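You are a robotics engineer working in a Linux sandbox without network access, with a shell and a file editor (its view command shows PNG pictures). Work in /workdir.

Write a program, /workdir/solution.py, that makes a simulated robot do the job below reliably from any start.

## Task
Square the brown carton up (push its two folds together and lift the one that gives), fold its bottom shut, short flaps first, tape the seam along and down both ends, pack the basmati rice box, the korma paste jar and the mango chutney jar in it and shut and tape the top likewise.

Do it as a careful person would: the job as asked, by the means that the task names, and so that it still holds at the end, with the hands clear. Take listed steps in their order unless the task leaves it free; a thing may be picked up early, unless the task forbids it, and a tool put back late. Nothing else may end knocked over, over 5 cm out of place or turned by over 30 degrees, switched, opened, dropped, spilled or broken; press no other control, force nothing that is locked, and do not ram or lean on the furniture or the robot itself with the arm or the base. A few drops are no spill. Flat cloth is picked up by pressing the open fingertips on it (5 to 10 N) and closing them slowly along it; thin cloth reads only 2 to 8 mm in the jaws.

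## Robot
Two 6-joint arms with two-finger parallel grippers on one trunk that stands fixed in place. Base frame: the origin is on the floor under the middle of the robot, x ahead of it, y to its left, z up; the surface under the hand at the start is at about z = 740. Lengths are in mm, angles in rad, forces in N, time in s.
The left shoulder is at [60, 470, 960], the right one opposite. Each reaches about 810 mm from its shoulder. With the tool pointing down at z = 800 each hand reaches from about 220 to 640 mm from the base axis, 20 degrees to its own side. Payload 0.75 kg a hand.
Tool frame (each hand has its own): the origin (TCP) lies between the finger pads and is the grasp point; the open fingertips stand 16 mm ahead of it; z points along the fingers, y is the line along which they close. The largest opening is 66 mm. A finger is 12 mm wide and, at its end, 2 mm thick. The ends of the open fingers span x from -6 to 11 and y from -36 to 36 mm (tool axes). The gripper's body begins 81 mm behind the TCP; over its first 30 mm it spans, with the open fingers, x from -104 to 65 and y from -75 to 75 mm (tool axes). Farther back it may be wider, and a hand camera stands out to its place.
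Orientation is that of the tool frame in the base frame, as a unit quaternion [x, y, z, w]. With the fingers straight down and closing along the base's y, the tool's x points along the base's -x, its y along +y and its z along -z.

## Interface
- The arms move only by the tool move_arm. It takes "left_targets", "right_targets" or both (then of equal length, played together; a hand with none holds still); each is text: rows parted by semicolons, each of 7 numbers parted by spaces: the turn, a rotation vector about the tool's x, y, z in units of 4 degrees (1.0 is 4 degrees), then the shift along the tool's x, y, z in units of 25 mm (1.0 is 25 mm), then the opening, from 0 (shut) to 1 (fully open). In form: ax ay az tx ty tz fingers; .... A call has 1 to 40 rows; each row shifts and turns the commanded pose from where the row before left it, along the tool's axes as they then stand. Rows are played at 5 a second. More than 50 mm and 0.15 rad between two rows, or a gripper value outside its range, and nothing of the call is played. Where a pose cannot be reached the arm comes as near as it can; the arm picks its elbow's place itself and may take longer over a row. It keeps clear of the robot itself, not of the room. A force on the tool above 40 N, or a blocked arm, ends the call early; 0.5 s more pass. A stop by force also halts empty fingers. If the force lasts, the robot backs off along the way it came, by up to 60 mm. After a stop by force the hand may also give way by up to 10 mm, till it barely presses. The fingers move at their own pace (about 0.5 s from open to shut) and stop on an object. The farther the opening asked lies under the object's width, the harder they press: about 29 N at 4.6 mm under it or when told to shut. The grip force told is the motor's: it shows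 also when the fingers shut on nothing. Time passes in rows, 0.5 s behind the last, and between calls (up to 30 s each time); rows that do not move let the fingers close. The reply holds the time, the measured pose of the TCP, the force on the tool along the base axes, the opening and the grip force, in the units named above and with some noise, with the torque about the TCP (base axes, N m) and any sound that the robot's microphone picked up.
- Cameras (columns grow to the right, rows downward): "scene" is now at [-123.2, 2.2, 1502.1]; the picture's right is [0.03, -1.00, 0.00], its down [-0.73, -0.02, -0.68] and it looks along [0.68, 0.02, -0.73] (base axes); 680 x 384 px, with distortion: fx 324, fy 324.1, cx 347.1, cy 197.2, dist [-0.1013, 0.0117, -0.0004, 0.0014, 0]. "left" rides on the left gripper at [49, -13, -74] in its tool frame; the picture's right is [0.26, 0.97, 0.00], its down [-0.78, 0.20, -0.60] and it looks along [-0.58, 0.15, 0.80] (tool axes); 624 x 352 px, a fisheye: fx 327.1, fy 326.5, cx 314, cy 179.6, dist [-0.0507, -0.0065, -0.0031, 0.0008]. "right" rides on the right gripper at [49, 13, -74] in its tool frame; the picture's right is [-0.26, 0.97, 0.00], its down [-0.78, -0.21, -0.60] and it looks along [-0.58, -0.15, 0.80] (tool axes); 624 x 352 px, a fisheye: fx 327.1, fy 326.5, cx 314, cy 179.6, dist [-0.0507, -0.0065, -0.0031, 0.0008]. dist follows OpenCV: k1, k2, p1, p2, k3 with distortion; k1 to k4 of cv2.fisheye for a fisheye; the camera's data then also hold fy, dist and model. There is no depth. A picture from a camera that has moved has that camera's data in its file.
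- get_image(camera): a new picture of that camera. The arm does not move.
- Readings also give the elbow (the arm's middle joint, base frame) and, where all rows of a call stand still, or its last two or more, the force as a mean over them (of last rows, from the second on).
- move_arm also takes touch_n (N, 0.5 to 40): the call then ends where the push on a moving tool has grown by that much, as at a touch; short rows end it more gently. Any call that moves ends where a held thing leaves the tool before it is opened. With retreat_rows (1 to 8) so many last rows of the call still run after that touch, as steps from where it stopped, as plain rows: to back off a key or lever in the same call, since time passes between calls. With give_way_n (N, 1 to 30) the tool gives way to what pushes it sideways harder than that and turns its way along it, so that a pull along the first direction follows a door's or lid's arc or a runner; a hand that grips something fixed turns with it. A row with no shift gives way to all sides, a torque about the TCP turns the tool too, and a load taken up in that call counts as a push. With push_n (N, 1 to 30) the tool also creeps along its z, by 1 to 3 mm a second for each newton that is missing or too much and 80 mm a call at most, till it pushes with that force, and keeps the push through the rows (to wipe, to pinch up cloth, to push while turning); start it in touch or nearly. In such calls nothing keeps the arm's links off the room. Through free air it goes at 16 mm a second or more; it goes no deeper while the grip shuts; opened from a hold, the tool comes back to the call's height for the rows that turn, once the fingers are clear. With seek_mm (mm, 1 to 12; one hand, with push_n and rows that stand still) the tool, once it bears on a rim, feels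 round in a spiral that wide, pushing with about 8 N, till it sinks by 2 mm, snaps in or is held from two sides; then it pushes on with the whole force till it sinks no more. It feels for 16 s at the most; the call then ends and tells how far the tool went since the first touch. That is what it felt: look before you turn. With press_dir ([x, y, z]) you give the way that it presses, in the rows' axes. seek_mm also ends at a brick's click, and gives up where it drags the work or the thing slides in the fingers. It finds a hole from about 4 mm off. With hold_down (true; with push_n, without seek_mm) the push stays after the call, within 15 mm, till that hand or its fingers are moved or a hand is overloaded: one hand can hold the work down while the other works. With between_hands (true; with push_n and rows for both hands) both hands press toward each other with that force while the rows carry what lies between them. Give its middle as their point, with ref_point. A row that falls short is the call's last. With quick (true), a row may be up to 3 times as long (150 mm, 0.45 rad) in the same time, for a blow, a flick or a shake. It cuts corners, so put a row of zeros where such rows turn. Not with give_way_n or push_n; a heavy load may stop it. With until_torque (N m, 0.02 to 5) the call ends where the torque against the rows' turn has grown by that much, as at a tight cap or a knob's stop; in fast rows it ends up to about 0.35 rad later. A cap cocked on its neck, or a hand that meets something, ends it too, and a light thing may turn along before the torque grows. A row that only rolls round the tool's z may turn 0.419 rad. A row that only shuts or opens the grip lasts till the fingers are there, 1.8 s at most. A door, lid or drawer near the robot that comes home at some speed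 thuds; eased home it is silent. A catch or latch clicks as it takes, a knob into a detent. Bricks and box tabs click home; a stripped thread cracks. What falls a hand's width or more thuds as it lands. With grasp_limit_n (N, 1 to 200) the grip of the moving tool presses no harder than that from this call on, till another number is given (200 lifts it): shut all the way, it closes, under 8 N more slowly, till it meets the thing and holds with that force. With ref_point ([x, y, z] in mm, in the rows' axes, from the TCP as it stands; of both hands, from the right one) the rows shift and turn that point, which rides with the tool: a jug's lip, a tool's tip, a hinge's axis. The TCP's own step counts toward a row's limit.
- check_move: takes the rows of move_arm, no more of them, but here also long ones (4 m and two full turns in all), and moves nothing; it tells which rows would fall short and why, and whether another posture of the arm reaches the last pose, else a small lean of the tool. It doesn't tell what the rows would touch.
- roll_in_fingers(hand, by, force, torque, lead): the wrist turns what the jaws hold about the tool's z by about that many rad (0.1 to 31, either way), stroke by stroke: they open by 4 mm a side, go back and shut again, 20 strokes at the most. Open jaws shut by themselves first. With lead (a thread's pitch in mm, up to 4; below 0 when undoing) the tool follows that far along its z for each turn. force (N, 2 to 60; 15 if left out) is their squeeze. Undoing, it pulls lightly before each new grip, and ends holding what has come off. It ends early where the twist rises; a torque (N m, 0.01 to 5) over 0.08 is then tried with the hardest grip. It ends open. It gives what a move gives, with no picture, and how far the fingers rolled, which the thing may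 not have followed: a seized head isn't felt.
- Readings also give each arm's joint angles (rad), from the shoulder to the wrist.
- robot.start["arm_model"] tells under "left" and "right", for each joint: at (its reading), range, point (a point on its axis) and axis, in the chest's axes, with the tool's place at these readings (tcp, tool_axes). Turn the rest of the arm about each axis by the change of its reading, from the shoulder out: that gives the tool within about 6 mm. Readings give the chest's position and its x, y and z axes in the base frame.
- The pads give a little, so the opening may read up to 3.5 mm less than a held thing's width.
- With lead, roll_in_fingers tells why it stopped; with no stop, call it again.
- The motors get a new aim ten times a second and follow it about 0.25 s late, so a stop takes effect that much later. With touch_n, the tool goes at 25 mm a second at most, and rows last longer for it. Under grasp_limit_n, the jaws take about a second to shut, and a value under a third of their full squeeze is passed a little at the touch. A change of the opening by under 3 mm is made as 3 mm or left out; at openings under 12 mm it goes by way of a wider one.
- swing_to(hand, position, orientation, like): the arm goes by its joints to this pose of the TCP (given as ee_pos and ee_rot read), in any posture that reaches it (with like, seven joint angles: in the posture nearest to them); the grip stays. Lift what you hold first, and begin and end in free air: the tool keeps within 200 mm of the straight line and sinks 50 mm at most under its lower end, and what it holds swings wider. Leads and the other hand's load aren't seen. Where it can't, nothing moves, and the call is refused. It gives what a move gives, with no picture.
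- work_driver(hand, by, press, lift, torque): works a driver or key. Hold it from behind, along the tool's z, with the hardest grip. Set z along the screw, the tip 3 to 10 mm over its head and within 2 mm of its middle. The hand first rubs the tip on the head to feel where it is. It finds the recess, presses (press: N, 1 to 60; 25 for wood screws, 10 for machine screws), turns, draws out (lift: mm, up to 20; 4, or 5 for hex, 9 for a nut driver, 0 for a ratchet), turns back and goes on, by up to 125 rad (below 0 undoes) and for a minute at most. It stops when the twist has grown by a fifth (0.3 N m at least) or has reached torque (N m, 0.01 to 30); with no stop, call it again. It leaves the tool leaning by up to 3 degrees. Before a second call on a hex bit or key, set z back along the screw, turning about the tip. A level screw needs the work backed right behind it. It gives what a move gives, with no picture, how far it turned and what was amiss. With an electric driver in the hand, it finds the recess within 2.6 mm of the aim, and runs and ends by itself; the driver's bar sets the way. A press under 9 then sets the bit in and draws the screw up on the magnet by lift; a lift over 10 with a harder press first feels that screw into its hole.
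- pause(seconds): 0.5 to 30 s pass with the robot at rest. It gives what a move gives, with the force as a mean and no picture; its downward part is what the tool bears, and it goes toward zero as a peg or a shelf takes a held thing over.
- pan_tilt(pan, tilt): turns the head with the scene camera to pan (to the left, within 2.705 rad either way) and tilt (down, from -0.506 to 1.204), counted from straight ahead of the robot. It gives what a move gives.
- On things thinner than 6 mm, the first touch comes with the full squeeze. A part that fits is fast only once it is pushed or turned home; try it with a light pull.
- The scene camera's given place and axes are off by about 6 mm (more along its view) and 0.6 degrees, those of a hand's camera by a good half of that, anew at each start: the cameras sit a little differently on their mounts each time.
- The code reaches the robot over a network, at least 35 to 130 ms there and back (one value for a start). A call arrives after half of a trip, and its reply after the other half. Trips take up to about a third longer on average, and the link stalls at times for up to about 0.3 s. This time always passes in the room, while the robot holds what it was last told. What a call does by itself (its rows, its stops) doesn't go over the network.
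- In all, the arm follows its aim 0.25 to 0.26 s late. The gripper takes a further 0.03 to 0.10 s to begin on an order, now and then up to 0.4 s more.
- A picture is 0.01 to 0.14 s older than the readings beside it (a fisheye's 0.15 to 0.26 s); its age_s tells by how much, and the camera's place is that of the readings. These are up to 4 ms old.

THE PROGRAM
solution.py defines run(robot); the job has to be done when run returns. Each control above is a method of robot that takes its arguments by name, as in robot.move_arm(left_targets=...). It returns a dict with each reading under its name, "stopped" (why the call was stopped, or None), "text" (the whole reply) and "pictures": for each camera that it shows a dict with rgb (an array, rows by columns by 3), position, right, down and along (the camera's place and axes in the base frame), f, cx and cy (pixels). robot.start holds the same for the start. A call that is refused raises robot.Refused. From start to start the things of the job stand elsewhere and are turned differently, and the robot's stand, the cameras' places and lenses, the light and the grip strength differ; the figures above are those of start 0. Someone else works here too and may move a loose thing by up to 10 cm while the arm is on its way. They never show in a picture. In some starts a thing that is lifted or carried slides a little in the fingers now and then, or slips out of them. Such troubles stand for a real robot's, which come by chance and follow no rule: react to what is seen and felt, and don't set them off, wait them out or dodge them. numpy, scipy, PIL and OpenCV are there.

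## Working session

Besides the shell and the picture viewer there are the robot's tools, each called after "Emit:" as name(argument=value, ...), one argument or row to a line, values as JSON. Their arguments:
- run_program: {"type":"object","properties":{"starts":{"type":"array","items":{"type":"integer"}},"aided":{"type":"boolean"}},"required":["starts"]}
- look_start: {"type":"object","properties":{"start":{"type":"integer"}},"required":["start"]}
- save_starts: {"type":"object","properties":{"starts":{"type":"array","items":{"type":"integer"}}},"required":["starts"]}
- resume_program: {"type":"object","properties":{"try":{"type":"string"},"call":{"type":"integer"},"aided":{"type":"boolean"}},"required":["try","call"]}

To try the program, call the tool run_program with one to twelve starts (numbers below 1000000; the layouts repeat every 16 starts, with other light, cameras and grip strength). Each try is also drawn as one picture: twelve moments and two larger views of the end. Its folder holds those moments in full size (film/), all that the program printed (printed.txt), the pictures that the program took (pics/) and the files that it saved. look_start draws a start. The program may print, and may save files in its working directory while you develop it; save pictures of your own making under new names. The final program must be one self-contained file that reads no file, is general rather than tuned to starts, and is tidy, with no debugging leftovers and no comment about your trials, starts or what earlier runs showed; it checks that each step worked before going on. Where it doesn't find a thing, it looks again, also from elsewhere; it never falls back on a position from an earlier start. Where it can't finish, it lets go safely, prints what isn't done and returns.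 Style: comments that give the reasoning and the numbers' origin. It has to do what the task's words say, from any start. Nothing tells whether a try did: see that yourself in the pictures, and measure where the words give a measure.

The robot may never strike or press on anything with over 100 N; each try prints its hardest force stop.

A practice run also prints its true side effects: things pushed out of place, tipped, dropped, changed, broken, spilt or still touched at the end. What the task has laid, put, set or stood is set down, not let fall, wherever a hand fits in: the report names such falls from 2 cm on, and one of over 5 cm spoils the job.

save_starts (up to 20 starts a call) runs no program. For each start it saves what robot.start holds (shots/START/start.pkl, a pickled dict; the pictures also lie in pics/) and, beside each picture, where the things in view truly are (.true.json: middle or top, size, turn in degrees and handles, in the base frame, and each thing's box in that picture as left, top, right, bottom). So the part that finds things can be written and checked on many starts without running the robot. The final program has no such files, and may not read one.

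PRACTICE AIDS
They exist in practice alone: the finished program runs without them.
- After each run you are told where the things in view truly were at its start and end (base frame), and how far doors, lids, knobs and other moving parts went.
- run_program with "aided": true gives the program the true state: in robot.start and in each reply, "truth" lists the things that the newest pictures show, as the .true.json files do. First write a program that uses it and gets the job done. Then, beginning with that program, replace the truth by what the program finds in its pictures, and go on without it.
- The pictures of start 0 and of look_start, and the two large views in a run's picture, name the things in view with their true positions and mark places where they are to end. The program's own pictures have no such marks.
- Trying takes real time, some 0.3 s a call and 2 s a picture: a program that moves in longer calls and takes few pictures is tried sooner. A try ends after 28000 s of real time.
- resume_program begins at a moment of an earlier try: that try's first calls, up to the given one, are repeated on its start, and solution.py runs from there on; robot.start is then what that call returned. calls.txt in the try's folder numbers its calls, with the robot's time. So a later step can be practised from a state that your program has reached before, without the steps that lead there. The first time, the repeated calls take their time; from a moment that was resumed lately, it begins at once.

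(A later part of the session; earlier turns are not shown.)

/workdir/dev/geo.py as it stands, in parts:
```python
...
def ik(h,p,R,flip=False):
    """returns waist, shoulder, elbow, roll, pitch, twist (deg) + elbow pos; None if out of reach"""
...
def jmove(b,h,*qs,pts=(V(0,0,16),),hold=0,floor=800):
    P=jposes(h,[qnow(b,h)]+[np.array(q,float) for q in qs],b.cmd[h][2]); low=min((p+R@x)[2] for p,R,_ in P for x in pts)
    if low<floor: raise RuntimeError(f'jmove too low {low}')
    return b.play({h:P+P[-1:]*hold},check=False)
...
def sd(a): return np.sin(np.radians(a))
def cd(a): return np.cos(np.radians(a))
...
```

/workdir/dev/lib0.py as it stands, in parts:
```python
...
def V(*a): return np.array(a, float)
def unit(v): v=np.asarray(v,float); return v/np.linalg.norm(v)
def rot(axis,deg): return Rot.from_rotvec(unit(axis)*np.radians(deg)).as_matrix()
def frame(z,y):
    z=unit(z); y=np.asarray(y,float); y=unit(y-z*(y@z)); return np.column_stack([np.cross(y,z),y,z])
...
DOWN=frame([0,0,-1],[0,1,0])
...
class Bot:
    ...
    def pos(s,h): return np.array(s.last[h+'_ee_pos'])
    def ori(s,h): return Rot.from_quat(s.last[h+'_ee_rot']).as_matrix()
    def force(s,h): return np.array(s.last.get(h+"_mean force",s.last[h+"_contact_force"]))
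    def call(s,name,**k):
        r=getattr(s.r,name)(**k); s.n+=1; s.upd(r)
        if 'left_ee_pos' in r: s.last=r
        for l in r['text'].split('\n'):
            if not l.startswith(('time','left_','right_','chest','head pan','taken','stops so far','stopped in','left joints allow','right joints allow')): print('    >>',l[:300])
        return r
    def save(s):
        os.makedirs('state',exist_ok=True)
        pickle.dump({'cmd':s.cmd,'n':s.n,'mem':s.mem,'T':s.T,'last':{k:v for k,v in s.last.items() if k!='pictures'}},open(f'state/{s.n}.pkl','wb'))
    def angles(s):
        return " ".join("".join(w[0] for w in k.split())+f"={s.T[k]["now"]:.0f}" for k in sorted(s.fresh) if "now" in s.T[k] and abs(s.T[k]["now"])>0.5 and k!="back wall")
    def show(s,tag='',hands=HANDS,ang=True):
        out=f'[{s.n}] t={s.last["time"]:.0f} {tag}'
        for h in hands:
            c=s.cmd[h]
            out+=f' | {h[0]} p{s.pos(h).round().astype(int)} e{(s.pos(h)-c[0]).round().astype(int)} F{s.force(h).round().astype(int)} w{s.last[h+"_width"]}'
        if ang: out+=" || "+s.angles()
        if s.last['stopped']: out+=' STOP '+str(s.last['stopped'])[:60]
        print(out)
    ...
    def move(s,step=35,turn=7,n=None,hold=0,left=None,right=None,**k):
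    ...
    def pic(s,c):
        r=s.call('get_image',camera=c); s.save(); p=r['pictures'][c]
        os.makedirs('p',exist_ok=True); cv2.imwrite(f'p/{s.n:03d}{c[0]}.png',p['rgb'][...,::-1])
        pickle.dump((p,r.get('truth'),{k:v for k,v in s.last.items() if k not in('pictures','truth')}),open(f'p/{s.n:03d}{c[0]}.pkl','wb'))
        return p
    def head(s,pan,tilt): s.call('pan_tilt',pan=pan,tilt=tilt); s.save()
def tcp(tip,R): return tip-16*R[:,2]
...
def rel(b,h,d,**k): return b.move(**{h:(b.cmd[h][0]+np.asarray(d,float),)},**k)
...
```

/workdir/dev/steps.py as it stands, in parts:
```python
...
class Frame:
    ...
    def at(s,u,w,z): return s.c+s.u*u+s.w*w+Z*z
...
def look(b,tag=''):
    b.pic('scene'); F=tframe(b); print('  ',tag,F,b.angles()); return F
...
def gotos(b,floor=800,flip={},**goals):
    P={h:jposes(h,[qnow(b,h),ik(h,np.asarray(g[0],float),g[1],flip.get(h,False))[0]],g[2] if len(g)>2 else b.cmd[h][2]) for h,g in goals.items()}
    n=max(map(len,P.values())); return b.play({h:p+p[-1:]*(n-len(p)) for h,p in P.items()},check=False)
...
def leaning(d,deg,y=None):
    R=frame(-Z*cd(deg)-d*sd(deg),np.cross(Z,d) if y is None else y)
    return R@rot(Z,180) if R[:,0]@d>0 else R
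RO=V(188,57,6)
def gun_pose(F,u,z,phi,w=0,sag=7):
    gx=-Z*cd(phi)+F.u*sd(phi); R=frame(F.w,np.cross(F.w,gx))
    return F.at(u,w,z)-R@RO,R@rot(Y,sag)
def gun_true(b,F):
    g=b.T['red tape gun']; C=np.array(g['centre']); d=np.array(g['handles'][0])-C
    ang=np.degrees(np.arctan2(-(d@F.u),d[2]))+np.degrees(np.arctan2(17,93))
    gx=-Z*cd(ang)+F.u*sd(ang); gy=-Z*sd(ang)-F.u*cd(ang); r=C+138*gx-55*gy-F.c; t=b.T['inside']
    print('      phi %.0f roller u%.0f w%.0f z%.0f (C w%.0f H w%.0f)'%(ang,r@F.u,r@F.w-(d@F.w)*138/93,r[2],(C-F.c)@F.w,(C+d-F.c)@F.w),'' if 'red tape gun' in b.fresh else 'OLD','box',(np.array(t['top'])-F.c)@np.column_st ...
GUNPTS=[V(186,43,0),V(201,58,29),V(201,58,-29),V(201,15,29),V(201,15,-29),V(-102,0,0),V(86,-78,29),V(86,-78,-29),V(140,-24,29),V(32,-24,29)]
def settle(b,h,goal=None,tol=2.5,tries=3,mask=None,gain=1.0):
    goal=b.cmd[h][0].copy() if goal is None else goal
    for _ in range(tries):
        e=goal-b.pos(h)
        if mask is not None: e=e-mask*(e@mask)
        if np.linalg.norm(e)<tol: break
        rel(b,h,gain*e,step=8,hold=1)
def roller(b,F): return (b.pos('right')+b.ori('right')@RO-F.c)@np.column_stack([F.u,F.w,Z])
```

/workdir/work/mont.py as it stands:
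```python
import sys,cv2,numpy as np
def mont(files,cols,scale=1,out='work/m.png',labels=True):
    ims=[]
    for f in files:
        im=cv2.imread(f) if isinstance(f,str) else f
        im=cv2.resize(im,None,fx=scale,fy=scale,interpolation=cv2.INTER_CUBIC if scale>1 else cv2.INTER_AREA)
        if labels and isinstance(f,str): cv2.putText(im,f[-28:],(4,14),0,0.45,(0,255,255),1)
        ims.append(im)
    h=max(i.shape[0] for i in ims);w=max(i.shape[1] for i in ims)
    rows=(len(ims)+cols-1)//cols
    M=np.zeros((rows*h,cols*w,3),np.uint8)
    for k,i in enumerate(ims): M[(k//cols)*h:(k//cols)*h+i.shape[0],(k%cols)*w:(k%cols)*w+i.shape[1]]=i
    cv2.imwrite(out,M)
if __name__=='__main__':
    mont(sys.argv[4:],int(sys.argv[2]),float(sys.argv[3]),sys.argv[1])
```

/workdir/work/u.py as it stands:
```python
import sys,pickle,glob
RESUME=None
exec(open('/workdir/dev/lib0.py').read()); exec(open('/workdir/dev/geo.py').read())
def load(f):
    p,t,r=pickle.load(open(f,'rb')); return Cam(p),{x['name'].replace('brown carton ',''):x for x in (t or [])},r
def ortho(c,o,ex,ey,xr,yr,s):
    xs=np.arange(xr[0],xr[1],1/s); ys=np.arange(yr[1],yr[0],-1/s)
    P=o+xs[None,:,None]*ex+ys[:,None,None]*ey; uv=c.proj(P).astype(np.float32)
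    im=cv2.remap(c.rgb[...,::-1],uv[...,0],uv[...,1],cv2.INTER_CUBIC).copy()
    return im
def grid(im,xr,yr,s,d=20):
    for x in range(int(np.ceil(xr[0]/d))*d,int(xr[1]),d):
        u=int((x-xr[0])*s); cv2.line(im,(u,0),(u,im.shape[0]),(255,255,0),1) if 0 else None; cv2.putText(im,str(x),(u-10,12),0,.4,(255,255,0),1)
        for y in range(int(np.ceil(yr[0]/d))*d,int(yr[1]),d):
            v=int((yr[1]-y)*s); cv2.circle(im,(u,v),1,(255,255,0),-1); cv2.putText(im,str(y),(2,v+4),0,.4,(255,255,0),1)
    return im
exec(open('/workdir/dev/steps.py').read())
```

View /workdir/work/m.png

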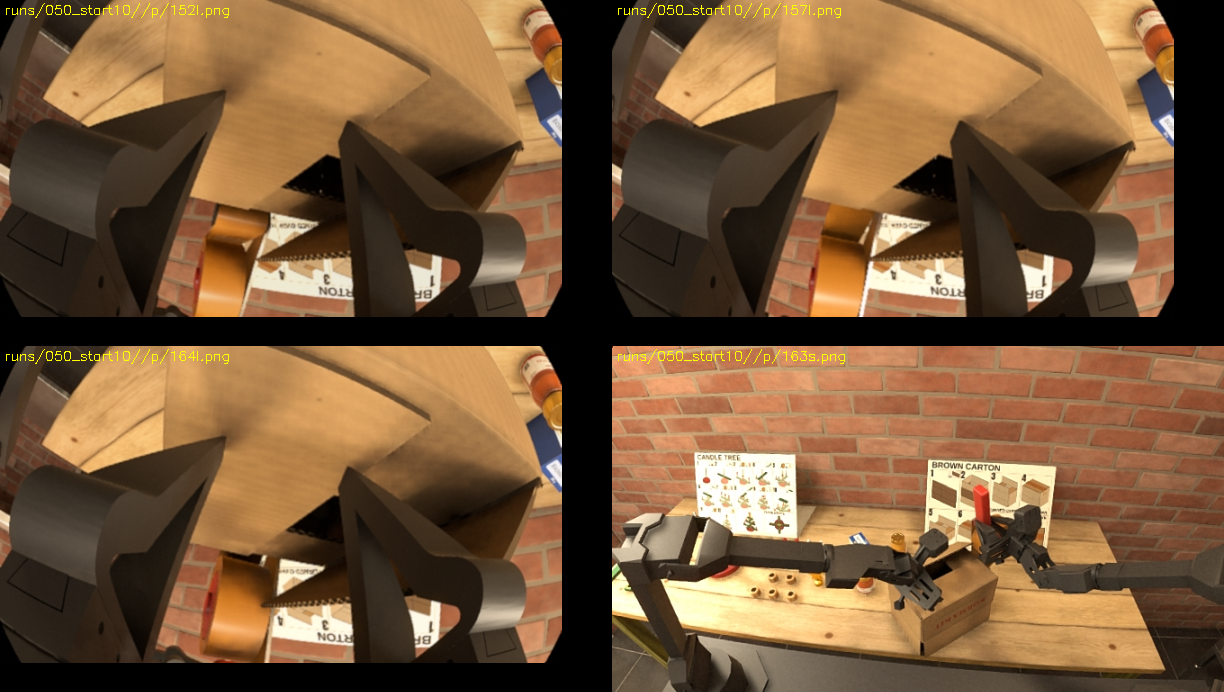

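```bash
cd /workdir; sed -i 's/^RO=V(188,57,6)/RO=V(190,36,6)/' dev/steps.py; cat >> dev/steps.py <<'E'
def hold_seam(b,F,zt):
    R=leaning(F.u,30)@rot(Z,180)
    gotos(b,left=(tcp(F.at(72,0,zt+75),R),R,1)); settle(b,'left',mask=Z)
    b.move(left=(b.cmd['left'][0]-82*Z,),step=8,hold=1); b.move(left=(None,None,.66),hold=2)
def take_gun(b,F,deep=12):
    gotos(b,right=(V(420,-450,1000),DOWN,1)); b.pic('right')
    g=b.T['red tape gun']; Rz=rot(Z,g['yaw']); H=np.array(g['handles'][0]); G=H+Rz@V(52,4,-deep); R=Rz@rot(Z,180)@DOWN
    gotos(b,right=(G+60*Z,R,1)); settle(b,'right',mask=Z); rel(b,'right',-60*Z,step=10,hold=1)
    b.move(right=(None,None,0),hold=4); b.show('gun',['right'],0); b.mem['gun']=(b.pos('right'),R); rel(b,'right',[0,0,220],step=20,hold=1)
class Roll:
    def __init__(s,b,F): s.b=b; s.F=F; s.off=b.mem.setdefault('off',V(0,0,0))
    def go(s,u,z,phi,pic=True,**k):
        b,F,off=s.b,s.F,s.off
        b.move(right=gun_pose(F,u+off[0],z+off[2],phi,w=off[1],sag=0),**k); s.say((u,z,phi),pic)
        return V(u,0,z)-roller(b,F)
    def say(s,tag,pic=True):
        b,F=s.b,s.F
        if pic: b.pic('scene'); print(b.n,tag,'read',roller(b,F),b.force('right').round(),b.last['right_width'],end=''); gun_true(b,F)
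    def push(s,du,dz=0,dphi=0,d=-Z,n=3,dw=0,step=5):
        b,F=s.b,s.F; p,R,_=b.cmd['right']; Q=rot(F.w,dphi)@R; q=p+R@RO+F.u*du+Z*dz+F.w*dw-Q@RO; p0=b.pos('right')
        r=b.move(right=(q,Q),step=step,turn=3,push_n=n,press_dir=[float(x) for x in R.T@d]); s.say(('push',du,dz,dphi))
E
cat > dev/e.py <<'E'
def run(robot):
    b=Bot(robot); T=b.T; F=look(b); zt=919
    hold_seam(b,F,zt); b.show('held'); F=look(b); take_gun(b,F)
    p,R=gun_pose(F,-190,900,25); jmove(b,'right',ik('right',p,R,True)[0],pts=GUNPTS,hold=1)
    r=Roll(b,F); go=r.go; off=r.off
    go(-160,zt-45,30,step=10,hold=1); b.pic('left'); go(-75,zt-45,30,step=6,hold=1)
    off[1:]+=go(-75,zt-25,30,step=4)[1:]
    off[1:]+=go(-75,zt-5,30,step=4)[1:]
    go(-85,zt+5,30,step=4); go(-95,zt+15,30,step=4); go(-95,zt+22,25,step=4)
    b.pic('left'); print(b.angles())
    off[2]=0
    go(-100,zt+10,15,step=4); go(-100,zt,10,step=4);  b.pic('left')
    for u in (-60,-20,10): r.push(34)
    b.pic('left')
E
./mk dev/e.py 047 116
```

```text
(no output)
```

Emit:
resume_program(
  try="047_start10",
  call=116,
  aided=true,
)

```text
start 10: the program ran to its end; ended at 231 s after 42 calls; force stops 0; side effects: kit carton back bottom is still touched; kit carton front bottom is still touched; kit gun is still touched; picture: runs/051_start10/film.png
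truly, at the start (base frame, mm): brown carton middle [445.0, -55.0, 742.0], turned -90.0 degrees; basmati rice box middle [572.0, 280.0, 773.0], turned 40.0 degrees; brown carton inside top [400.0, -55.0, 818.0], turned -90.0 degrees; korma paste jar middle [610.0, 165.0, 773.0], turned 123.0 degrees; mango chutney jar middle [447.0, 241.0, 773.0], turned -113.0 degrees; brown carton left bottom flap middle [360.0, -20.0, 748.0], turned to 0.0 degrees (shut 90.0, open 0.0); brown carton front bottom flap middle [356.0, -55.0, 742.0], turned to 0.0 degrees (shut 90.0, open 0.0); lid middle [447.0, 241.0, 802.0], turned -113.0 degrees; brown carton left wall middle [445.0, -20.0, 748.0], turned to 2.0 degrees (shut 90.0, open 0.0); brown carton back bottom flap middle [356.0, -205.0, 751.0], turned to 0.0 degrees (shut 90.0, open 0.0); brown carton back wall middle [445.0, -205.0, 751.0], turned to 178.0 degrees (shut 90.0, open 0.0); brown carton left top flap middle [530.0, -20.0, 748.0], turned to 0.0 degrees (shut 90.0, open 0.0); brown carton front top flap middle [534.0, -55.0, 742.0], turned to 0.0 degrees (shut 90.0, open 0.0); gold star middle [445.0, 395.0, 777.0], turned -90.0 degrees; brown carton back top flap middle [534.0, -205.0, 751.0], turned to 0.0 degrees (shut 90.0, open 0.0); wooden bead middle [380.0, 456.0, 752.0], turned 90.0 degrees
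truly, at the end (base frame, mm): brown carton middle [290.0, -99.0, 867.0], turned -34.0 degrees; basmati rice box middle [572.0, 280.0, 773.0], turned 40.0 degrees; brown carton inside top [332.0, -35.0, 911.0], turned -34.0 degrees; korma paste jar middle [610.0, 165.0, 773.0], turned 123.0 degrees; mango chutney jar middle [447.0, 241.0, 773.0], turned -113.0 degrees; brown carton left bottom flap middle [269.0, 9.0, 913.0], turned to 90.3 degrees (shut 90.0, open 0.0); red tape gun middle [444.0, -100.0, 1015.0], turned 35.0 degrees; brown carton front bottom flap middle [311.0, -67.0, 917.0], turned to 90.3 degrees (shut 90.0, open 0.0); brown carton left wall middle [237.0, 29.0, 866.0], turned to 92.4 degrees (shut 90.0, open 0.0); brown carton back bottom flap middle [348.0, 1.0, 917.0], turned to 90.3 degrees (shut 90.0, open 0.0); brown carton back wall middle [370.0, 32.0, 867.0], turned to 87.6 degrees (shut 90.0, open 0.0); brown carton right bottom flap middle [390.0, -75.0, 913.0], turned to 91.4 degrees (shut 90.0, open 0.0); brown carton left top flap middle [236.0, 29.0, 781.0], turned to -1.2 degrees (shut 90.0, open 0.0); brown carton front top flap middle [292.0, -97.0, 778.0], turned to 3.6 degrees (shut 90.0, open 0.0); brown carton right wall middle [423.0, -95.0, 867.0], turned to 92.4 degrees (shut 90.0, open 0.0); lid middle [447.0, 241.0, 802.0], turned -113.0 degrees
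truly, parts that move: brown carton left bottom flap turns from 90 (shut) to 0 (open) degrees: 0 at the start, 0 to 90.3 on the way, 90.3 at the end; brown carton front bottom flap turns from 90 (shut) to 0 (open) degrees: 0 at the start, -1.4 to 90.3 on the way, 90.3 at the end; brown carton left wall turns from 90 (shut) to 0 (open) degrees: 2 at the start, 2 to 92.4 on the way, 92.4 at the end; brown carton back bottom flap turns from 90 (shut) to 0 (open) degrees: 0 at the start, 0 to 90.3 on the way, 90.3 at the end; brown carton back wall turns from 90 (shut) to 0 (open) degrees: 178 at the start, 87.6 to 178 on the way, 87.6 at the end; brown carton left top flap turns from 90 (shut) to 0 (open) degrees: 0 at the start, -1.3 to 0 on the way, -1.2 at the end; brown carton front top flap turns from 90 (shut) to 0 (open) degrees: 0 at the start, -1.1 to 3.6 on the way, 3.6 at the end; brown carton back top flap turns from 90 (shut) to 0 (open) degrees: 0 at the start, -0.3 to 2.5 on the way, 2.2 at the end
```

```bash
cd /workdir; ./last 4 0.6 | cut -c1-200; d=$(ls -dt runs/*/ | head -1); python3 work/mont.py work/m.png 2 0.8 $d/p/*l.png
```

```text
runs/051_start10/
    c[339.5 -46.5] psi49.7 bbf=53 fbf=53 ftf=2 lbf=89 ltf=-1 lw=87 rbf=92 rtf=1 rw=87
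[121] t=181 held | l p[276   1 937] e[ 1 -6 12] F[-1  1 13] w44.6 | r p[ 301 -119 1036] e[-1  2 -5] F[8 8 1] w0.0 || bbf=90 btf=2 fbf=90 ftf=-1 lbf=90 ltf=-1 lw=87 rbf=92 rtf=1 rw=87
    c[343.  -42.5] psi49.5 bbf=90 btf=2 fbf=90 ftf=-1 lbf=90 ltf=-1 lw=87 rbf=92 rtf=1 rw=87
[128] t=195 gun | r p[ 414 -496  760] e[2 0 3] F[ 2 -1 10] w22.7
132 (-160, 874, 30) read [-161.   -2.  873.] [ 2. -1.  0.] 22.0      phi 25 roller u-155 w93 z863 (C w15 H w-38)  box [  3.3  -0.8 911. ] 50.0
135 (-75, 874, 30) read [-108.8   -3.4  858.6] [ 15.  -0. -11.] 22.0      phi 18 roller u-115 w92 z841 (C w11 H w-44)  box [  3.5  -3.6 912. ] 49.0
137 (-75, 894, 30) read [-105.3   -7.6  868.6] [  6.  -3. -14.] 22.0      phi 17 roller u-113 w87 z850 (C w8 H w-45)  box [  4.4  -5.7 912. ] 48.0
139 (-75, 914, 30) read [-94.9  -0.8 913.9] [  4.  -3. -12.] 22.0      phi 17 roller u-107 w94 z891 (C w17 H w-35)  box [  4.9  -3.5 912. ] 50.0
141 (-85, 924, 30) read [-82.3   0.4 929.8] [  0.  -0. -13.] 22.0      phi 20 roller u-91 w98 z909 (C w21 H w-30)  box [  4.1  -2.9 911. ] 50.0
143 (-95, 934, 30) read [-92.1   0.6 940.3] [  2.   1. -13.] 22.0      phi 20 roller u-102 w98 z919 (C w21 H w-30)  box [  4.1  -2.9 911. ] 50.0
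145 (-95, 941, 25) read [-93.9   1.6 946. ] [  3.  -1. -12.] 22.0      phi 16 roller u-105 w99 z927 (C w22 H w-29)  box [  4.1  -2.9 911. ] 50.0
bbf=90 fbf=90 lbf=90 ltf=-1 lw=90 rbf=91 rtf=1 rw=90
148 (-100, 929, 15) read [-99.9   4.2 915.7] [12.  6. -6.] 22.0      phi 7 roller u-106 w100 z904 (C w23 H w-29)  box [  4.1  -2.9 911. ] 50.0
150 (-100, 919, 10) read [-103.3    4.3  905.8] [12.  4. -8.] 22.0      phi 2 roller u-111 w103 z897 (C w24 H w-29)  box [  4.1  -2.9 911. ] 50.0
153 ('push', 34, 0, 0) read [-97.6   3.4 888.2] [11.  1. -3.] 22.0      phi -5 roller u-116 w98 z879 (C w20 H w-33)  box [  4.1  -2.9 911. ] 50.0
155 ('push', 34, 0, 0) read [-76.2   7.6 879.1] [ 8. -2.  2.] 22.7      phi -10 roller u-107 w99 z870 (C w19 H w-34)  box [  5.4  -1.3 911. ] 51.0
157 ('push', 34, 0, 0) read [-58.   11.6 874.4] [12. -2.  3.] 23.4      phi -14 roller u-94 w104 z868 (C w22 H w-34)  box [ 13.2  -1.4 911. ] 56.0
```

View /workdir/work/m.png

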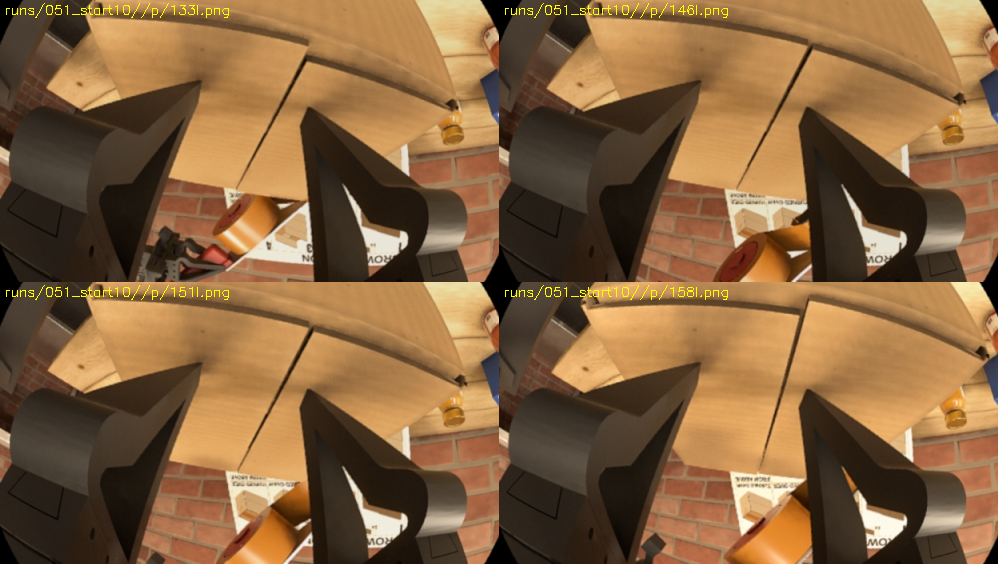

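```bash
cd /workdir; cat > dev/e.py <<'E'
def run(robot):
    b=Bot(robot); T=b.T
    gotos(b,right=(V(420,-450,1000),DOWN,1)); b.pic('right'); b.head(-0.6,0.8)
    for al,x,dz in ((0,45,4),(0,45,-3),(0,40,-10),(45,45,0),(45,45,-7),(45,30,-7),(30,45,-3)):
        b.pic('scene'); g=T['red tape gun']; Rz=rot(Z,g['yaw']); H=np.array(g['handles'][0]); G=H+Rz@V(x,4,dz); R=Rz@rot(Z,180)@DOWN@rot(Y,al)
        q=ik('right',G,R)[0]
        try:
            if al: R=Rz@rot(Z,180)@DOWN@rot(Y,al)
            gotos(b,right=(G+60*Z,R,.7)); settle(b,'right',mask=Z); gotos(b,right=(G,R,.7)); 
            b.move(right=(None,None,0),hold=4); p0=b.pos('right'); w0=b.last['right_width']; P0=b.cmd['right'][0]
            if al==45 and x==45 and dz==0: b.pic('right')
            gotos(b,right=(P0+130*Z,R,0)); b.call('pause',seconds=3); b.save(); b.pic('scene'); g=T['red tape gun']; d=np.array(g['centre'])-g['handles'][0]
            Rm=b.ori('right'); print((al,x,dz),q,'at',(p0-H)@Rz,w0,b.last['right_width'],'tilt %.0f'%np.degrees(np.arcsin(d[2]/94.5)),'tool',np.degrees(Rot.from_matrix(R.T@Rm).as_rotvec()),b.force('right'),b.last['right_moment'],b.last['right_grip_force'])
            gotos(b,right=(P0,R,0)); b.move(right=(None,None,.7),hold=3); gotos(b,right=(P0+60*Z,R,.7))
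        except Exception as e: print(al,q,e)
E
./mk dev/e.py 047 116; python3 - <<'E'
exec(open('/workdir/work/u.py').read())
for al in (0,30,45):
  for dz in (0,60,130):
    Rz=rot(Z,10); G=V(365,-504,769)+Rz@V(45,3,dz); R=Rz@rot(Z,180)@DOWN@rot(Y,al); print(al,R[:,2],ik('right',G,R)[0],ik('right',G,R,True)[0])
E
```

```text
0 [ 0.  0. -1.] [ -3.8  23.3 120.8   0.   35.9 166.2] [ -3.8  23.3 120.8   0.  -35.9 166.2]
0 [ 0.  0. -1.] [ -3.8  14.3 119.3   0.   46.4 166.2] [ -3.8  14.3 119.3   0.  -46.4 166.2]
0 [ 0.  0. -1.] [ -3.8   6.1 114.6   0.   59.3 166.2] [ -3.8   6.1 114.6   0.  -59.3 166.2]
30 [ 0.5  0.1 -0.9] [ -9.2  18.8 141.7 133.4  13.1  29.1] [  -9.2   18.8  141.7  -46.6  -13.1 -150.9]
30 [ 0.5  0.1 -0.9] [ -9.2   5.6 141.1  63.8  10.6  99.8] [  -9.2    5.6  141.1 -116.2  -10.6  -80.2]
30 [ 0.5  0.1 -0.9] [ -9.2  -6.8 136.8  24.6  23.3 140.4] [  -9.2   -6.8  136.8 -155.4  -23.3  -39.6]
45 [ 0.7  0.1 -0.7] [-12.8  24.5 148.6 154.   38.7   4.3] [ -12.8   24.5  148.6  -26.   -38.7 -175.7]
45 [ 0.7  0.1 -0.7] [-12.8   8.3 149.7 141.   25.8  19.5] [ -12.8    8.3  149.7  -39.   -25.8 -160.5]
45 [ 0.7  0.1 -0.7] [-12.8  -8.1 146.8  94.6  16.   68.6] [ -12.8   -8.1  146.8  -85.4  -16.  -111.4]
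```

```bash
cd /workdir; sed -i 's/gotos(b,right=(G,R,.7)); $/rel(b,"right",-60*Z,step=10,hold=1)/; s/gotos(b,right=(P0+130\*Z,R,0))/rel(b,"right",130*Z,step=12)/; s/gotos(b,right=(P0,R,0)); b.move(right=(None,None,.7),hold=3); gotos(b,right=(P0+60\*Z,R,.7))/rel(b,"right",-130*Z,step=12,hold=1); b.move(right=(None,None,.7),hold=3); rel(b,"right",60*Z,step=12)/' dev/e.py; grep -c 'rel(b' dev/e.py; ./mk dev/e.py 047 116
```

```text
3
```

Emit:
resume_program(
  try="047_start10",
  call=116,
  aided=true,
)

```text
start 10: the program ran to its end; ended at 310 s after 80 calls; force stops 0; side effects: none; picture: runs/052_start10/film.png
truly, at the start (base frame, mm): brown carton middle [445.0, -55.0, 742.0], turned -90.0 degrees; basmati rice box middle [572.0, 280.0, 773.0], turned 40.0 degrees; brown carton inside top [400.0, -55.0, 818.0], turned -90.0 degrees; korma paste jar middle [610.0, 165.0, 773.0], turned 123.0 degrees; mango chutney jar middle [447.0, 241.0, 773.0], turned -113.0 degrees; brown carton left bottom flap middle [360.0, -20.0, 748.0], turned to 0.0 degrees (shut 90.0, open 0.0); brown carton front bottom flap middle [356.0, -55.0, 742.0], turned to 0.0 degrees (shut 90.0, open 0.0); lid middle [447.0, 241.0, 802.0], turned -113.0 degrees; brown carton left wall middle [445.0, -20.0, 748.0], turned to 2.0 degrees (shut 90.0, open 0.0); brown carton back bottom flap middle [356.0, -205.0, 751.0], turned to 0.0 degrees (shut 90.0, open 0.0); brown carton back wall middle [445.0, -205.0, 751.0], turned to 178.0 degrees (shut 90.0, open 0.0); brown carton left top flap middle [530.0, -20.0, 748.0], turned to 0.0 degrees (shut 90.0, open 0.0); brown carton front top flap middle [534.0, -55.0, 742.0], turned to 0.0 degrees (shut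 90.0, open 0.0); gold star middle [445.0, 395.0, 777.0], turned -90.0 degrees; brown carton back top flap middle [534.0, -205.0, 751.0], turned to 0.0 degrees (shut 90.0, open 0.0); wooden bead middle [380.0, 456.0, 752.0], turned 90.0 degrees
truly, at the end (base frame, mm): brown carton middle [287.0, -103.0, 866.0], turned -40.0 degrees; basmati rice box middle [572.0, 280.0, 773.0], turned 40.0 degrees; brown carton inside top [337.0, -44.0, 911.0], turned -40.0 degrees; korma paste jar middle [610.0, 165.0, 773.0], turned 123.0 degrees; mango chutney jar middle [447.0, 241.0, 773.0], turned -113.0 degrees; red tape gun middle [390.0, -384.0, 769.0], turned 45.0 degrees; brown carton back bottom flap middle [372.0, -13.0, 940.0], turned to 53.0 degrees (shut 90.0, open 0.0); brown carton back wall middle [391.0, 10.0, 866.0], turned to 92.6 degrees (shut 90.0, open 0.0); brown carton left bottom flap middle [282.0, 0.0, 914.0], turned to 89.3 degrees (shut 90.0, open 0.0); brown carton front bottom flap middle [307.0, -80.0, 940.0], turned to 53.0 degrees (shut 90.0, open 0.0); brown carton right bottom flap middle [397.0, -93.0, 912.0], turned to 91.5 degrees (shut 90.0, open 0.0); brown carton left wall middle [254.0, 26.0, 866.0], turned to 87.4 degrees (shut 90.0, open 0.0); brown carton right wall middle [425.0, -119.0, 866.0], turned to 87.4 degrees (shut 90.0, open 0.0); brown carton back top flap middle [391.0, 10.0, 778.0], turned to -0.1 degrees (shut 90.0, open 0.0); brown carton left top flap middle [253.0, 26.0, 782.0], turned to -1.3 degrees (shut 90.0, open 0.0); brown carton right top flap middle [424.0, -118.0, 782.0], turned to 1.0 degrees (shut 90.0, open 0.0)
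truly, parts that move: brown carton left bottom flap turns from 90 (shut) to 0 (open) degrees: 0 at the start, 0 to 89.3 on the way, 89.3 at the end; brown carton front bottom flap turns from 90 (shut) to 0 (open) degrees: 0 at the start, 0 to 53 on the way, 53 at the end; brown carton left wall turns from 90 (shut) to 0 (open) degrees: 2 at the start, 2 to 87.4 on the way, 87.4 at the end; brown carton back bottom flap turns from 90 (shut) to 0 (open) degrees: 0 at the start, 0 to 53 on the way, 53 at the end; brown carton back wall turns from 90 (shut) to 0 (open) degrees: 178 at the start, 92.6 to 178 on the way, 92.6 at the end; brown carton left top flap turns from 90 (shut) to 0 (open) degrees: 0 at the start, -1.3 to 0 on the way, -1.3 at the end; brown carton front top flap turns from 90 (shut) to 0 (open) degrees: 0 at the start, 0 to 1.6 on the way, 1.6 at the end; brown carton back top flap turns from 90 (shut) to 0 (open) degrees: 0 at the start, -0.1 to 0 on the way, -0.1 at the end
```

```bash
cd /workdir; ./last 4 0.6 | cut -c1-220; d=$(ls -dt runs/*/ | head -1); python3 work/mont.py work/m.png 2 1 $d/p/*r.png $(ls $d/p/*s.png | sed -n '2p;8p')
```

```text
runs/052_start10/
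(0, 45, 4) [ -3.7  22.6 120.8   0.   36.5 166.3] at [46.   2.2  5.7] 22.3 21.6 tilt -4 tool [ 1.5 -1.8  0. ] [  0.8   0.1 -12. ] [-0.06, -0.04, -0.05] 33.5
(0, 45, -3) [ -3.2  23.4 121.7   0.   35.  161.8] at [49.4  3.5 -0.8] 22.0 22.0 tilt -39 tool [ 1.3 -1.4  0.1] [  0.9   0.1 -11.3] [-0.12, -0.07, -0.02] 33.4
(0, 40, -10) [ -3.1  23.7 123.3   0.   32.9 156.9] at [42.4  5.1 -8. ] 22.7 21.6 tilt -14 tool [ 1.5 -1.4  0.2] [  0.8   0.1 -12.1] [-0.16, -0.04, -0.05] 33.1
(45, 45, 0) [-18.1  24.8 146.9 131.4  39.2   8.8] at [42.9  2.6  1.2] 21.6 21.6 tilt -4 tool [ 1.2 -1.1  0.5] [  1.1   0.9 -11.3] [-0.4, 0.25, -0.22] 33.5
(45, 45, -7) [-16.9  26.7 146.6 128.6  40.5   7.5] at [43.3  7.2 -6.2] 22.0 22.0 tilt -8 tool [ 1.4 -0.8  0.7] [  0.2   0.3 -10.2] [-0.3, 0.21, -0.08] 33.1
(45, 30, -7) [-18.6  26.2 150.  124.2  42.8   4.5] at [29.   6.1 -6.7] 21.6 21.6 tilt -8 tool [ 1.4 -0.7  0.7] [  0.8   1.  -11.8] [-0.46, 0.23, -0.23] 33.0
(30, 45, -3) [ -6.3  17.9 145.8 105.1  21.6  32.7] at [50.4  0.7 -1.2] 22.0 22.0 tilt -11 tool [ 1.4 -0.6  0.1] [  1.    1.1 -12.5] [-0.28, -0.09, -0.19] 32.8
```

View /workdir/work/m.png

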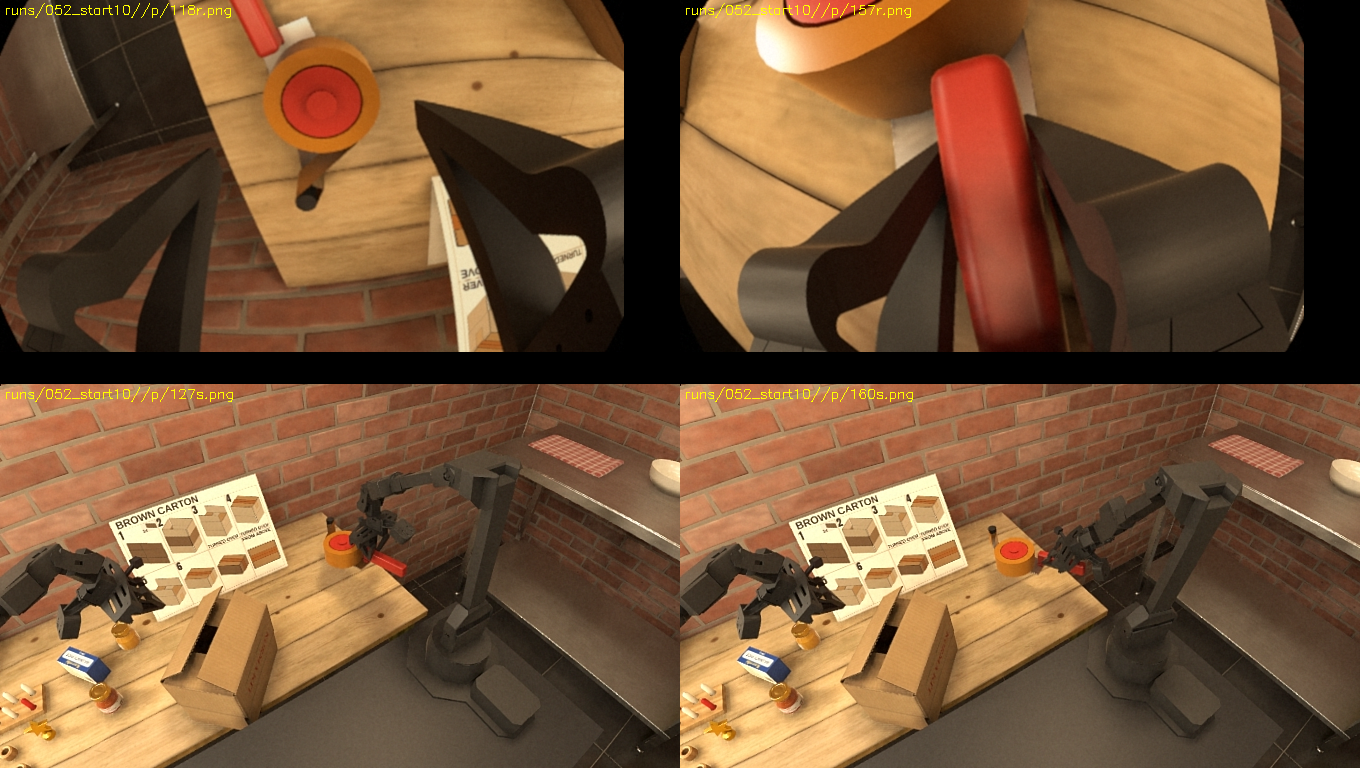

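```bash
cd /workdir; cat > work/ks.py <<'E'
exec(open('/workdir/work/u.py').read())
def gpose(F,uu,z,phi,al):
    gx=-Z*cd(phi)+F.u*sd(phi); R=frame(F.w,np.cross(F.w,gx))
    return F.at(uu,0,z)-R@V(186,41,0),R@rot(Y,al)
def path(zt,a=25,e=-55):
    K=[(-150,zt-55,a),(-100,zt-55,a),(-100,zt+30,a),(-90,zt+15,10),(60,zt+15,10),(100,zt+15,e),(135,zt,e),(128,zt-55,e),(170,zt-50,e)]
    return [np.array(a)+(np.array(b)-a)*t for a,b in zip(K,K[1:]) for t in np.arange(0,1.01,.25)]
for al in (40,50):
  for e in (-55,-35):
   for psi in (45,55,65,75):
    for c in ((355,-30),(355,-80)):
     F=Frame(c,psi); Q=[];D=[]
     try:
      for zt in (919,845):
        q=[]
        for k in path(zt,e=e):
            p,R=gpose(F,*k,al); q.append(ik('right',p,R)[0]); W=p-200*R[:,2]; D.append((*W,np.linalg.norm(W-V(60,-470,960))))
        Q.append(np.degrees(np.unwrap(np.radians(q),axis=0)))
     except TypeError: continue
     Q=np.vstack(Q); D=np.array(D); lo,hi=Q.min(0),Q.max(0)
     print(al,e,psi,c,'roll %.0f..%.0f pitch %.0f..%.0f twist %.0f..%.0f'%(lo[3],hi[3],lo[4],hi[4],lo[5],hi[5]),'L %.0f'%D[:,3].max(),'W',D[D[:,0].argmin(),:3].round())
E
python3 work/ks.py
```

```text
40 -55 45 (355, -80) roll -71..74 pitch 20..89 twist -73..51 L 589 W [ -39.   97. 1083.]
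40 -55 55 (355, -30) roll -74..66 pitch 24..80 twist -65..48 L 574 W [ -64.   76. 1083.]
40 -55 55 (355, -80) roll -76..67 pitch 25..78 twist -70..56 L 526 W [ -64.   26. 1083.]
40 -55 65 (355, -30) roll -81..60 pitch 25..73 twist -61..57 L 573 W [ -76.    2. 1083.]
40 -55 65 (355, -80) roll -83..61 pitch 23..75 twist -67..64 L 560 W [ -76.  -48. 1083.]
40 -35 45 (355, -30) roll -62..74 pitch 22..80 twist -69..52 L 589 W [  23.   86. 1150.]
40 -35 45 (355, -80) roll -65..74 pitch 20..74 twist -73..60 L 542 W [  23.   36. 1150.]
40 -35 55 (355, -30) roll -67..66 pitch 24..67 twist -65..56 L 534 W [   8.   26. 1150.]
40 -35 55 (355, -80) roll -71..67 pitch 23..64 twist -70..63 L 511 W [   8.  -24. 1150.]
40 -35 65 (355, -30) roll -74..60 pitch 25..73 twist -61..60 L 573 W [   3.  -35. 1150.]
40 -35 65 (355, -80) roll -78..61 pitch 24..75 twist -67..66 L 560 W [   3.  -85. 1150.]
50 -55 55 (355, -80) roll -66..52 pitch 39..89 twist -56..47 L 560 W [ -66.   58. 1097.]
50 -55 65 (355, -80) roll -72..48 pitch 38..89 twist -55..54 L 589 W [ -84.  -17. 1097.]
50 -35 45 (355, -80) roll -54..55 pitch 36..87 twist -57..49 L 574 W [  30.   63. 1170.]
50 -35 55 (355, -30) roll -54..50 pitch 40..80 twist -50..45 L 568 W [  10.   55. 1170.]
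50 -35 55 (355, -80) roll -57..52 pitch 39..77 twist -56..51 L 545 W [  10.    5. 1170.]
50 -35 65 (355, -80) roll -61..48 pitch 39..89 twist -55..51 L 589 W [   1.  -57. 1170.]
```

```bash
cd /workdir; python3 - <<'E'
s=open('dev/steps.py').read()
a=s.index('RO=V(190'); b_=s.index('def gun_true')
s=s[:a]+'''AL=50
RO=rot(Y,-AL)@V(186,41,0)
def gun_pose(F,u,z,phi,w=0,sag=0):
    gx=-Z*cd(phi)+F.u*sd(phi); R=frame(F.w,np.cross(F.w,gx))@rot(Y,AL)
    return F.at(u,w,z)-R@RO,R
def true_roller(b,F):
    g=b.T['red tape gun']; C=np.array(g['centre']); d=np.array(g['handles'][0])-C
    e=unit(-d); gz=unit(-F.w+e*(e@F.w)); gx=rot(gz,-10.36)@e; gy=np.cross(gz,gx)
    return C+138*gx-55*gy
def calib(b,F):
    b.pic('scene'); RO[:]=b.ori('right').T@(true_roller(b,F)-b.pos('right')); b.mem['RO']=RO.copy(); print('RO',rot(Y,AL)@RO)
'''+s[b_:]
s=s.replace("GUNPTS=[V(186,43,0)","GUNPTS=[rot(Y,-AL)@x for x in [V(186,43,0)").replace("V(32,-24,29)]","V(32,-24,29)]]")
a=s.index('def take_gun'); b_=s.index('class Roll')
s=s[:a]+'''def take_gun(b,F):
    gotos(b,right=(V(420,-450,1000),DOWN,1)); b.pic('right')
    g=b.T['red tape gun']; Rz=rot(Z,g['yaw']); H=np.array(g['handles'][0]); G=H+Rz@V(46,4,-1); R=Rz@rot(Z,180)@DOWN@rot(Y,45)
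    gotos(b,right=(G+60*Z,R,.8)); settle(b,'right',mask=Z); rel(b,'right',-60*Z,step=10,hold=1)
    b.move(right=(None,None,0),hold=4); b.show('gun',['right'],0); b.mem['gun']=(b.pos('right'),R); rel(b,'right',[0,0,200],step=12,hold=1)
'''+s[b_:]
s=s.replace("s.off=b.mem.setdefault('off',V(0,0,0))","s.off=b.mem.setdefault('off',V(0,0,0)); RO[:]=b.mem.get('RO',RO)")
open('dev/steps.py','w').write(s)
E
cat > dev/e.py <<'E'
def run(robot):
    b=Bot(robot); T=b.T; F=look(b); zt=919
    hold_seam(b,F,zt); b.show('held'); F=look(b); take_gun(b,F)
    p,R=gun_pose(F,-190,900,25); jmove(b,'right',ik('right',p,R)[0],pts=GUNPTS,hold=1); calib(b,F)
    r=Roll(b,F); go=r.go; off=r.off
    go(-160,zt-45,25,step=10,hold=1); b.pic('left'); go(-85,zt-45,25,step=6,hold=1)
    off[1:]+=go(-85,zt-25,25,step=4)[1:]
    off[1:]+=go(-85,zt-5,25,step=4)[1:]
    go(-90,zt+5,25,step=4); go(-95,zt+15,25,step=4); go(-95,zt+22,25,step=4)
    b.pic('left'); print(b.angles())
    off[2]=0
    go(-90,zt+15,15,step=4); go(-90,zt,10,step=4);  b.pic('left')
    for u in (-60,-20,10): r.push(34)
    b.pic('left')
E
./mk dev/e.py 047 116
```

```text
(no output)
```

Emit:
resume_program(
  try="047_start10",
  call=116,
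  aided=true,
)

```text
start 10: the program ran to its end; ended at 232 s after 43 calls; force stops 0; side effects: kit carton back bottom is still touched; kit carton front bottom is still touched; kit gun is still touched; picture: runs/053_start10/film.png
truly, at the start (base frame, mm): brown carton middle [445.0, -55.0, 742.0], turned -90.0 degrees; basmati rice box middle [572.0, 280.0, 773.0], turned 40.0 degrees; brown carton inside top [400.0, -55.0, 818.0], turned -90.0 degrees; korma paste jar middle [610.0, 165.0, 773.0], turned 123.0 degrees; mango chutney jar middle [447.0, 241.0, 773.0], turned -113.0 degrees; brown carton left bottom flap middle [360.0, -20.0, 748.0], turned to 0.0 degrees (shut 90.0, open 0.0); brown carton front bottom flap middle [356.0, -55.0, 742.0], turned to 0.0 degrees (shut 90.0, open 0.0); lid middle [447.0, 241.0, 802.0], turned -113.0 degrees; brown carton left wall middle [445.0, -20.0, 748.0], turned to 2.0 degrees (shut 90.0, open 0.0); brown carton back bottom flap middle [356.0, -205.0, 751.0], turned to 0.0 degrees (shut 90.0, open 0.0); brown carton back wall middle [445.0, -205.0, 751.0], turned to 178.0 degrees (shut 90.0, open 0.0); brown carton left top flap middle [530.0, -20.0, 748.0], turned to 0.0 degrees (shut 90.0, open 0.0); brown carton front top flap middle [534.0, -55.0, 742.0], turned to 0.0 degrees (shut 90.0, open 0.0); gold star middle [445.0, 395.0, 777.0], turned -90.0 degrees; brown carton back top flap middle [534.0, -205.0, 751.0], turned to 0.0 degrees (shut 90.0, open 0.0); wooden bead middle [380.0, 456.0, 752.0], turned 90.0 degrees
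truly, at the end (base frame, mm): brown carton middle [291.0, -99.0, 866.0], turned -40.0 degrees; basmati rice box middle [572.0, 280.0, 773.0], turned 40.0 degrees; brown carton inside top [340.0, -40.0, 911.0], turned -40.0 degrees; korma paste jar middle [610.0, 165.0, 773.0], turned 123.0 degrees; mango chutney jar middle [447.0, 241.0, 773.0], turned -113.0 degrees; brown carton left bottom flap middle [285.0, 4.0, 913.0], turned to 90.1 degrees (shut 90.0, open 0.0); brown carton left wall middle [257.0, 30.0, 866.0], turned to 87.5 degrees (shut 90.0, open 0.0); red tape gun middle [398.0, -63.0, 1064.0], turned 177.0 degrees; brown carton front bottom flap middle [315.0, -70.0, 917.0], turned to 90.3 degrees (shut 90.0, open 0.0); brown carton back bottom flap middle [370.0, -15.0, 917.0], turned to 90.3 degrees (shut 90.0, open 0.0); brown carton back wall middle [395.0, 14.0, 866.0], turned to 92.5 degrees (shut 90.0, open 0.0); brown carton right bottom flap middle [400.0, -89.0, 912.0], turned to 91.5 degrees (shut 90.0, open 0.0); brown carton left top flap middle [257.0, 30.0, 781.0], turned to -1.2 degrees (shut 90.0, open 0.0); brown carton front top flap middle [290.0, -100.0, 778.0], turned to -1.0 degrees (shut 90.0, open 0.0); brown carton right wall middle [428.0, -115.0, 866.0], turned to 87.5 degrees (shut 90.0, open 0.0); lid middle [447.0, 241.0, 802.0], turned -113.0 degrees
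truly, parts that move: brown carton left bottom flap turns from 90 (shut) to 0 (open) degrees: 0 at the start, 0 to 90.1 on the way, 90.1 at the end; brown carton front bottom flap turns from 90 (shut) to 0 (open) degrees: 0 at the start, 0 to 90.3 on the way, 90.3 at the end; brown carton left wall turns from 90 (shut) to 0 (open) degrees: 2 at the start, 2 to 87.5 on the way, 87.5 at the end; brown carton back bottom flap turns from 90 (shut) to 0 (open) degrees: 0 at the start, 0 to 90.3 on the way, 90.3 at the end; brown carton back wall turns from 90 (shut) to 0 (open) degrees: 178 at the start, 92.5 to 178 on the way, 92.5 at the end; brown carton left top flap turns from 90 (shut) to 0 (open) degrees: 0 at the start, -1.3 to 0 on the way, -1.2 at the end; brown carton front top flap turns from 90 (shut) to 0 (open) degrees: 0 at the start, -1.4 to 1.6 on the way, -1 at the end; brown carton back top flap turns from 90 (shut) to 0 (open) degrees: 0 at the start, -0.1 to 3.7 on the way, 3.4 at the end
```

```bash
cd /workdir; ./last 4 0.6 | cut -c1-200; d=$(ls -dt runs/*/ | head -1); python3 work/mont.py work/m.png 2 0.8 $d/p/*l.png
```

```text
runs/053_start10/
    c[339.5 -46.5] psi49.7 bbf=53 fbf=53 ftf=2 lbf=89 ltf=-1 lw=87 rbf=92 rw=87
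[121] t=181 held | l p[277   0 937] e[ 1 -6 11] F[-2  2 13] w44.6 | r p[ 301 -119 1036] e[-1  2 -5] F[8 8 1] w0.0 || bbf=90 btf=4 fbf=90 ftf=-1 lbf=90 ltf=-1 lw=87 rbf=92 rw=87
    c[343.  -42.5] psi49.5 bbf=90 btf=4 fbf=90 ftf=-1 lbf=90 ltf=-1 lw=87 rbf=92 rw=87
[128] t=196 gun | r p[ 404 -495  768] e[-2  2  0] F[-3  1  3] w21.6
RO [201.3  23.8 -19.8]
133 (-160, 874, 25) read [-158.5   -3.4  861.8] [15.  4. -2.] 21.6      phi 21 roller u-160 w-4 z861 (C w12 H w23)  box [  3.9  -0.  911. ] 50.0
136 (-85, 874, 25) read [-117.    -6.7  853.8] [21.  2. -2.] 22.0      phi 16 roller u-124 w-7 z849 (C w7 H w16)  box [  3.3  -0.8 911. ] 50.0
138 (-85, 894, 25) read [-116.   -10.5  864.8] [  7.  -2. -12.] 22.0      phi 16 roller u-123 w-9 z861 (C w6 H w16)  box [  3.3  -0.8 911. ] 50.0
    >> heard: rip, rip
140 (-85, 914, 25) read [-107.3    5.6  935.9] [-11.  -8.  -7.] 22.0      phi 16 roller u-115 w8 z932 (C w18 H w25)  box [  3.3  -0.8 911. ] 50.0
    >> heard: rip
142 (-90, 924, 25) read [-85.2   7.5 933.8] [14.  5.  8.] 21.6      phi 24 roller u-84 w7 z936 (C w19 H w28)  box [  3.3  -0.8 911. ] 50.0
144 (-95, 934, 25) read [-91.9  -1.  933.4] [-11.  -4. -11.] 21.6      phi 22 roller u-89 w0 z936 (C w15 H w25)  box [  3.3  -0.8 911. ] 50.0
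146 (-95, 941, 25) read [-92.9   0.4 942.5] [-14.  -5. -10.] 21.6      phi 22 roller u-91 w2 z944 (C w16 H w25)  box [  3.3  -0.8 911. ] 50.0
bbf=90 fbf=90 ftf=-1 lbf=90 ltf=-1 lw=88 rtf=1 rw=88
    >> heard: rip, rip
149 (-90, 934, 15) read [-87.3   4.  931.3] [15.  5.  8.] 21.6      phi 13 roller u-84 w7 z935 (C w19 H w27)  box [  3.3  -0.8 911. ] 50.0
151 (-90, 919, 10) read [-86.9   8.9 928.8] [ 8.  4. 13.] 22.0      phi 9 roller u-82 w8 z935 (C w18 H w26)  box [  3.9  -0.  911. ] 50.0
    >> heard: rip
154 ('push', 34, 0, 0) read [-56.8   6.3 928.4] [11.  7.  8.] 22.0      phi 9 roller u-50 w8 z936 (C w19 H w28)  box [  3.9  -0.  911. ] 50.0
    >> heard: rip
156 ('push', 34, 0, 0) read [-22.1   4.3 928.2] [11. 10.  6.] 22.0      phi 8 roller u-17 w6 z935 (C w20 H w30)  box [  3.9  -0.  911. ] 50.0
    >> heard: rip
158 ('push', 34, 0, 0) read [ 12.2   3.5 927.7] [10. 10.  6.] 22.0      phi 8 roller u18 w6 z935 (C w20 H w30)  box [  3.9  -0.  911. ] 50.0
```

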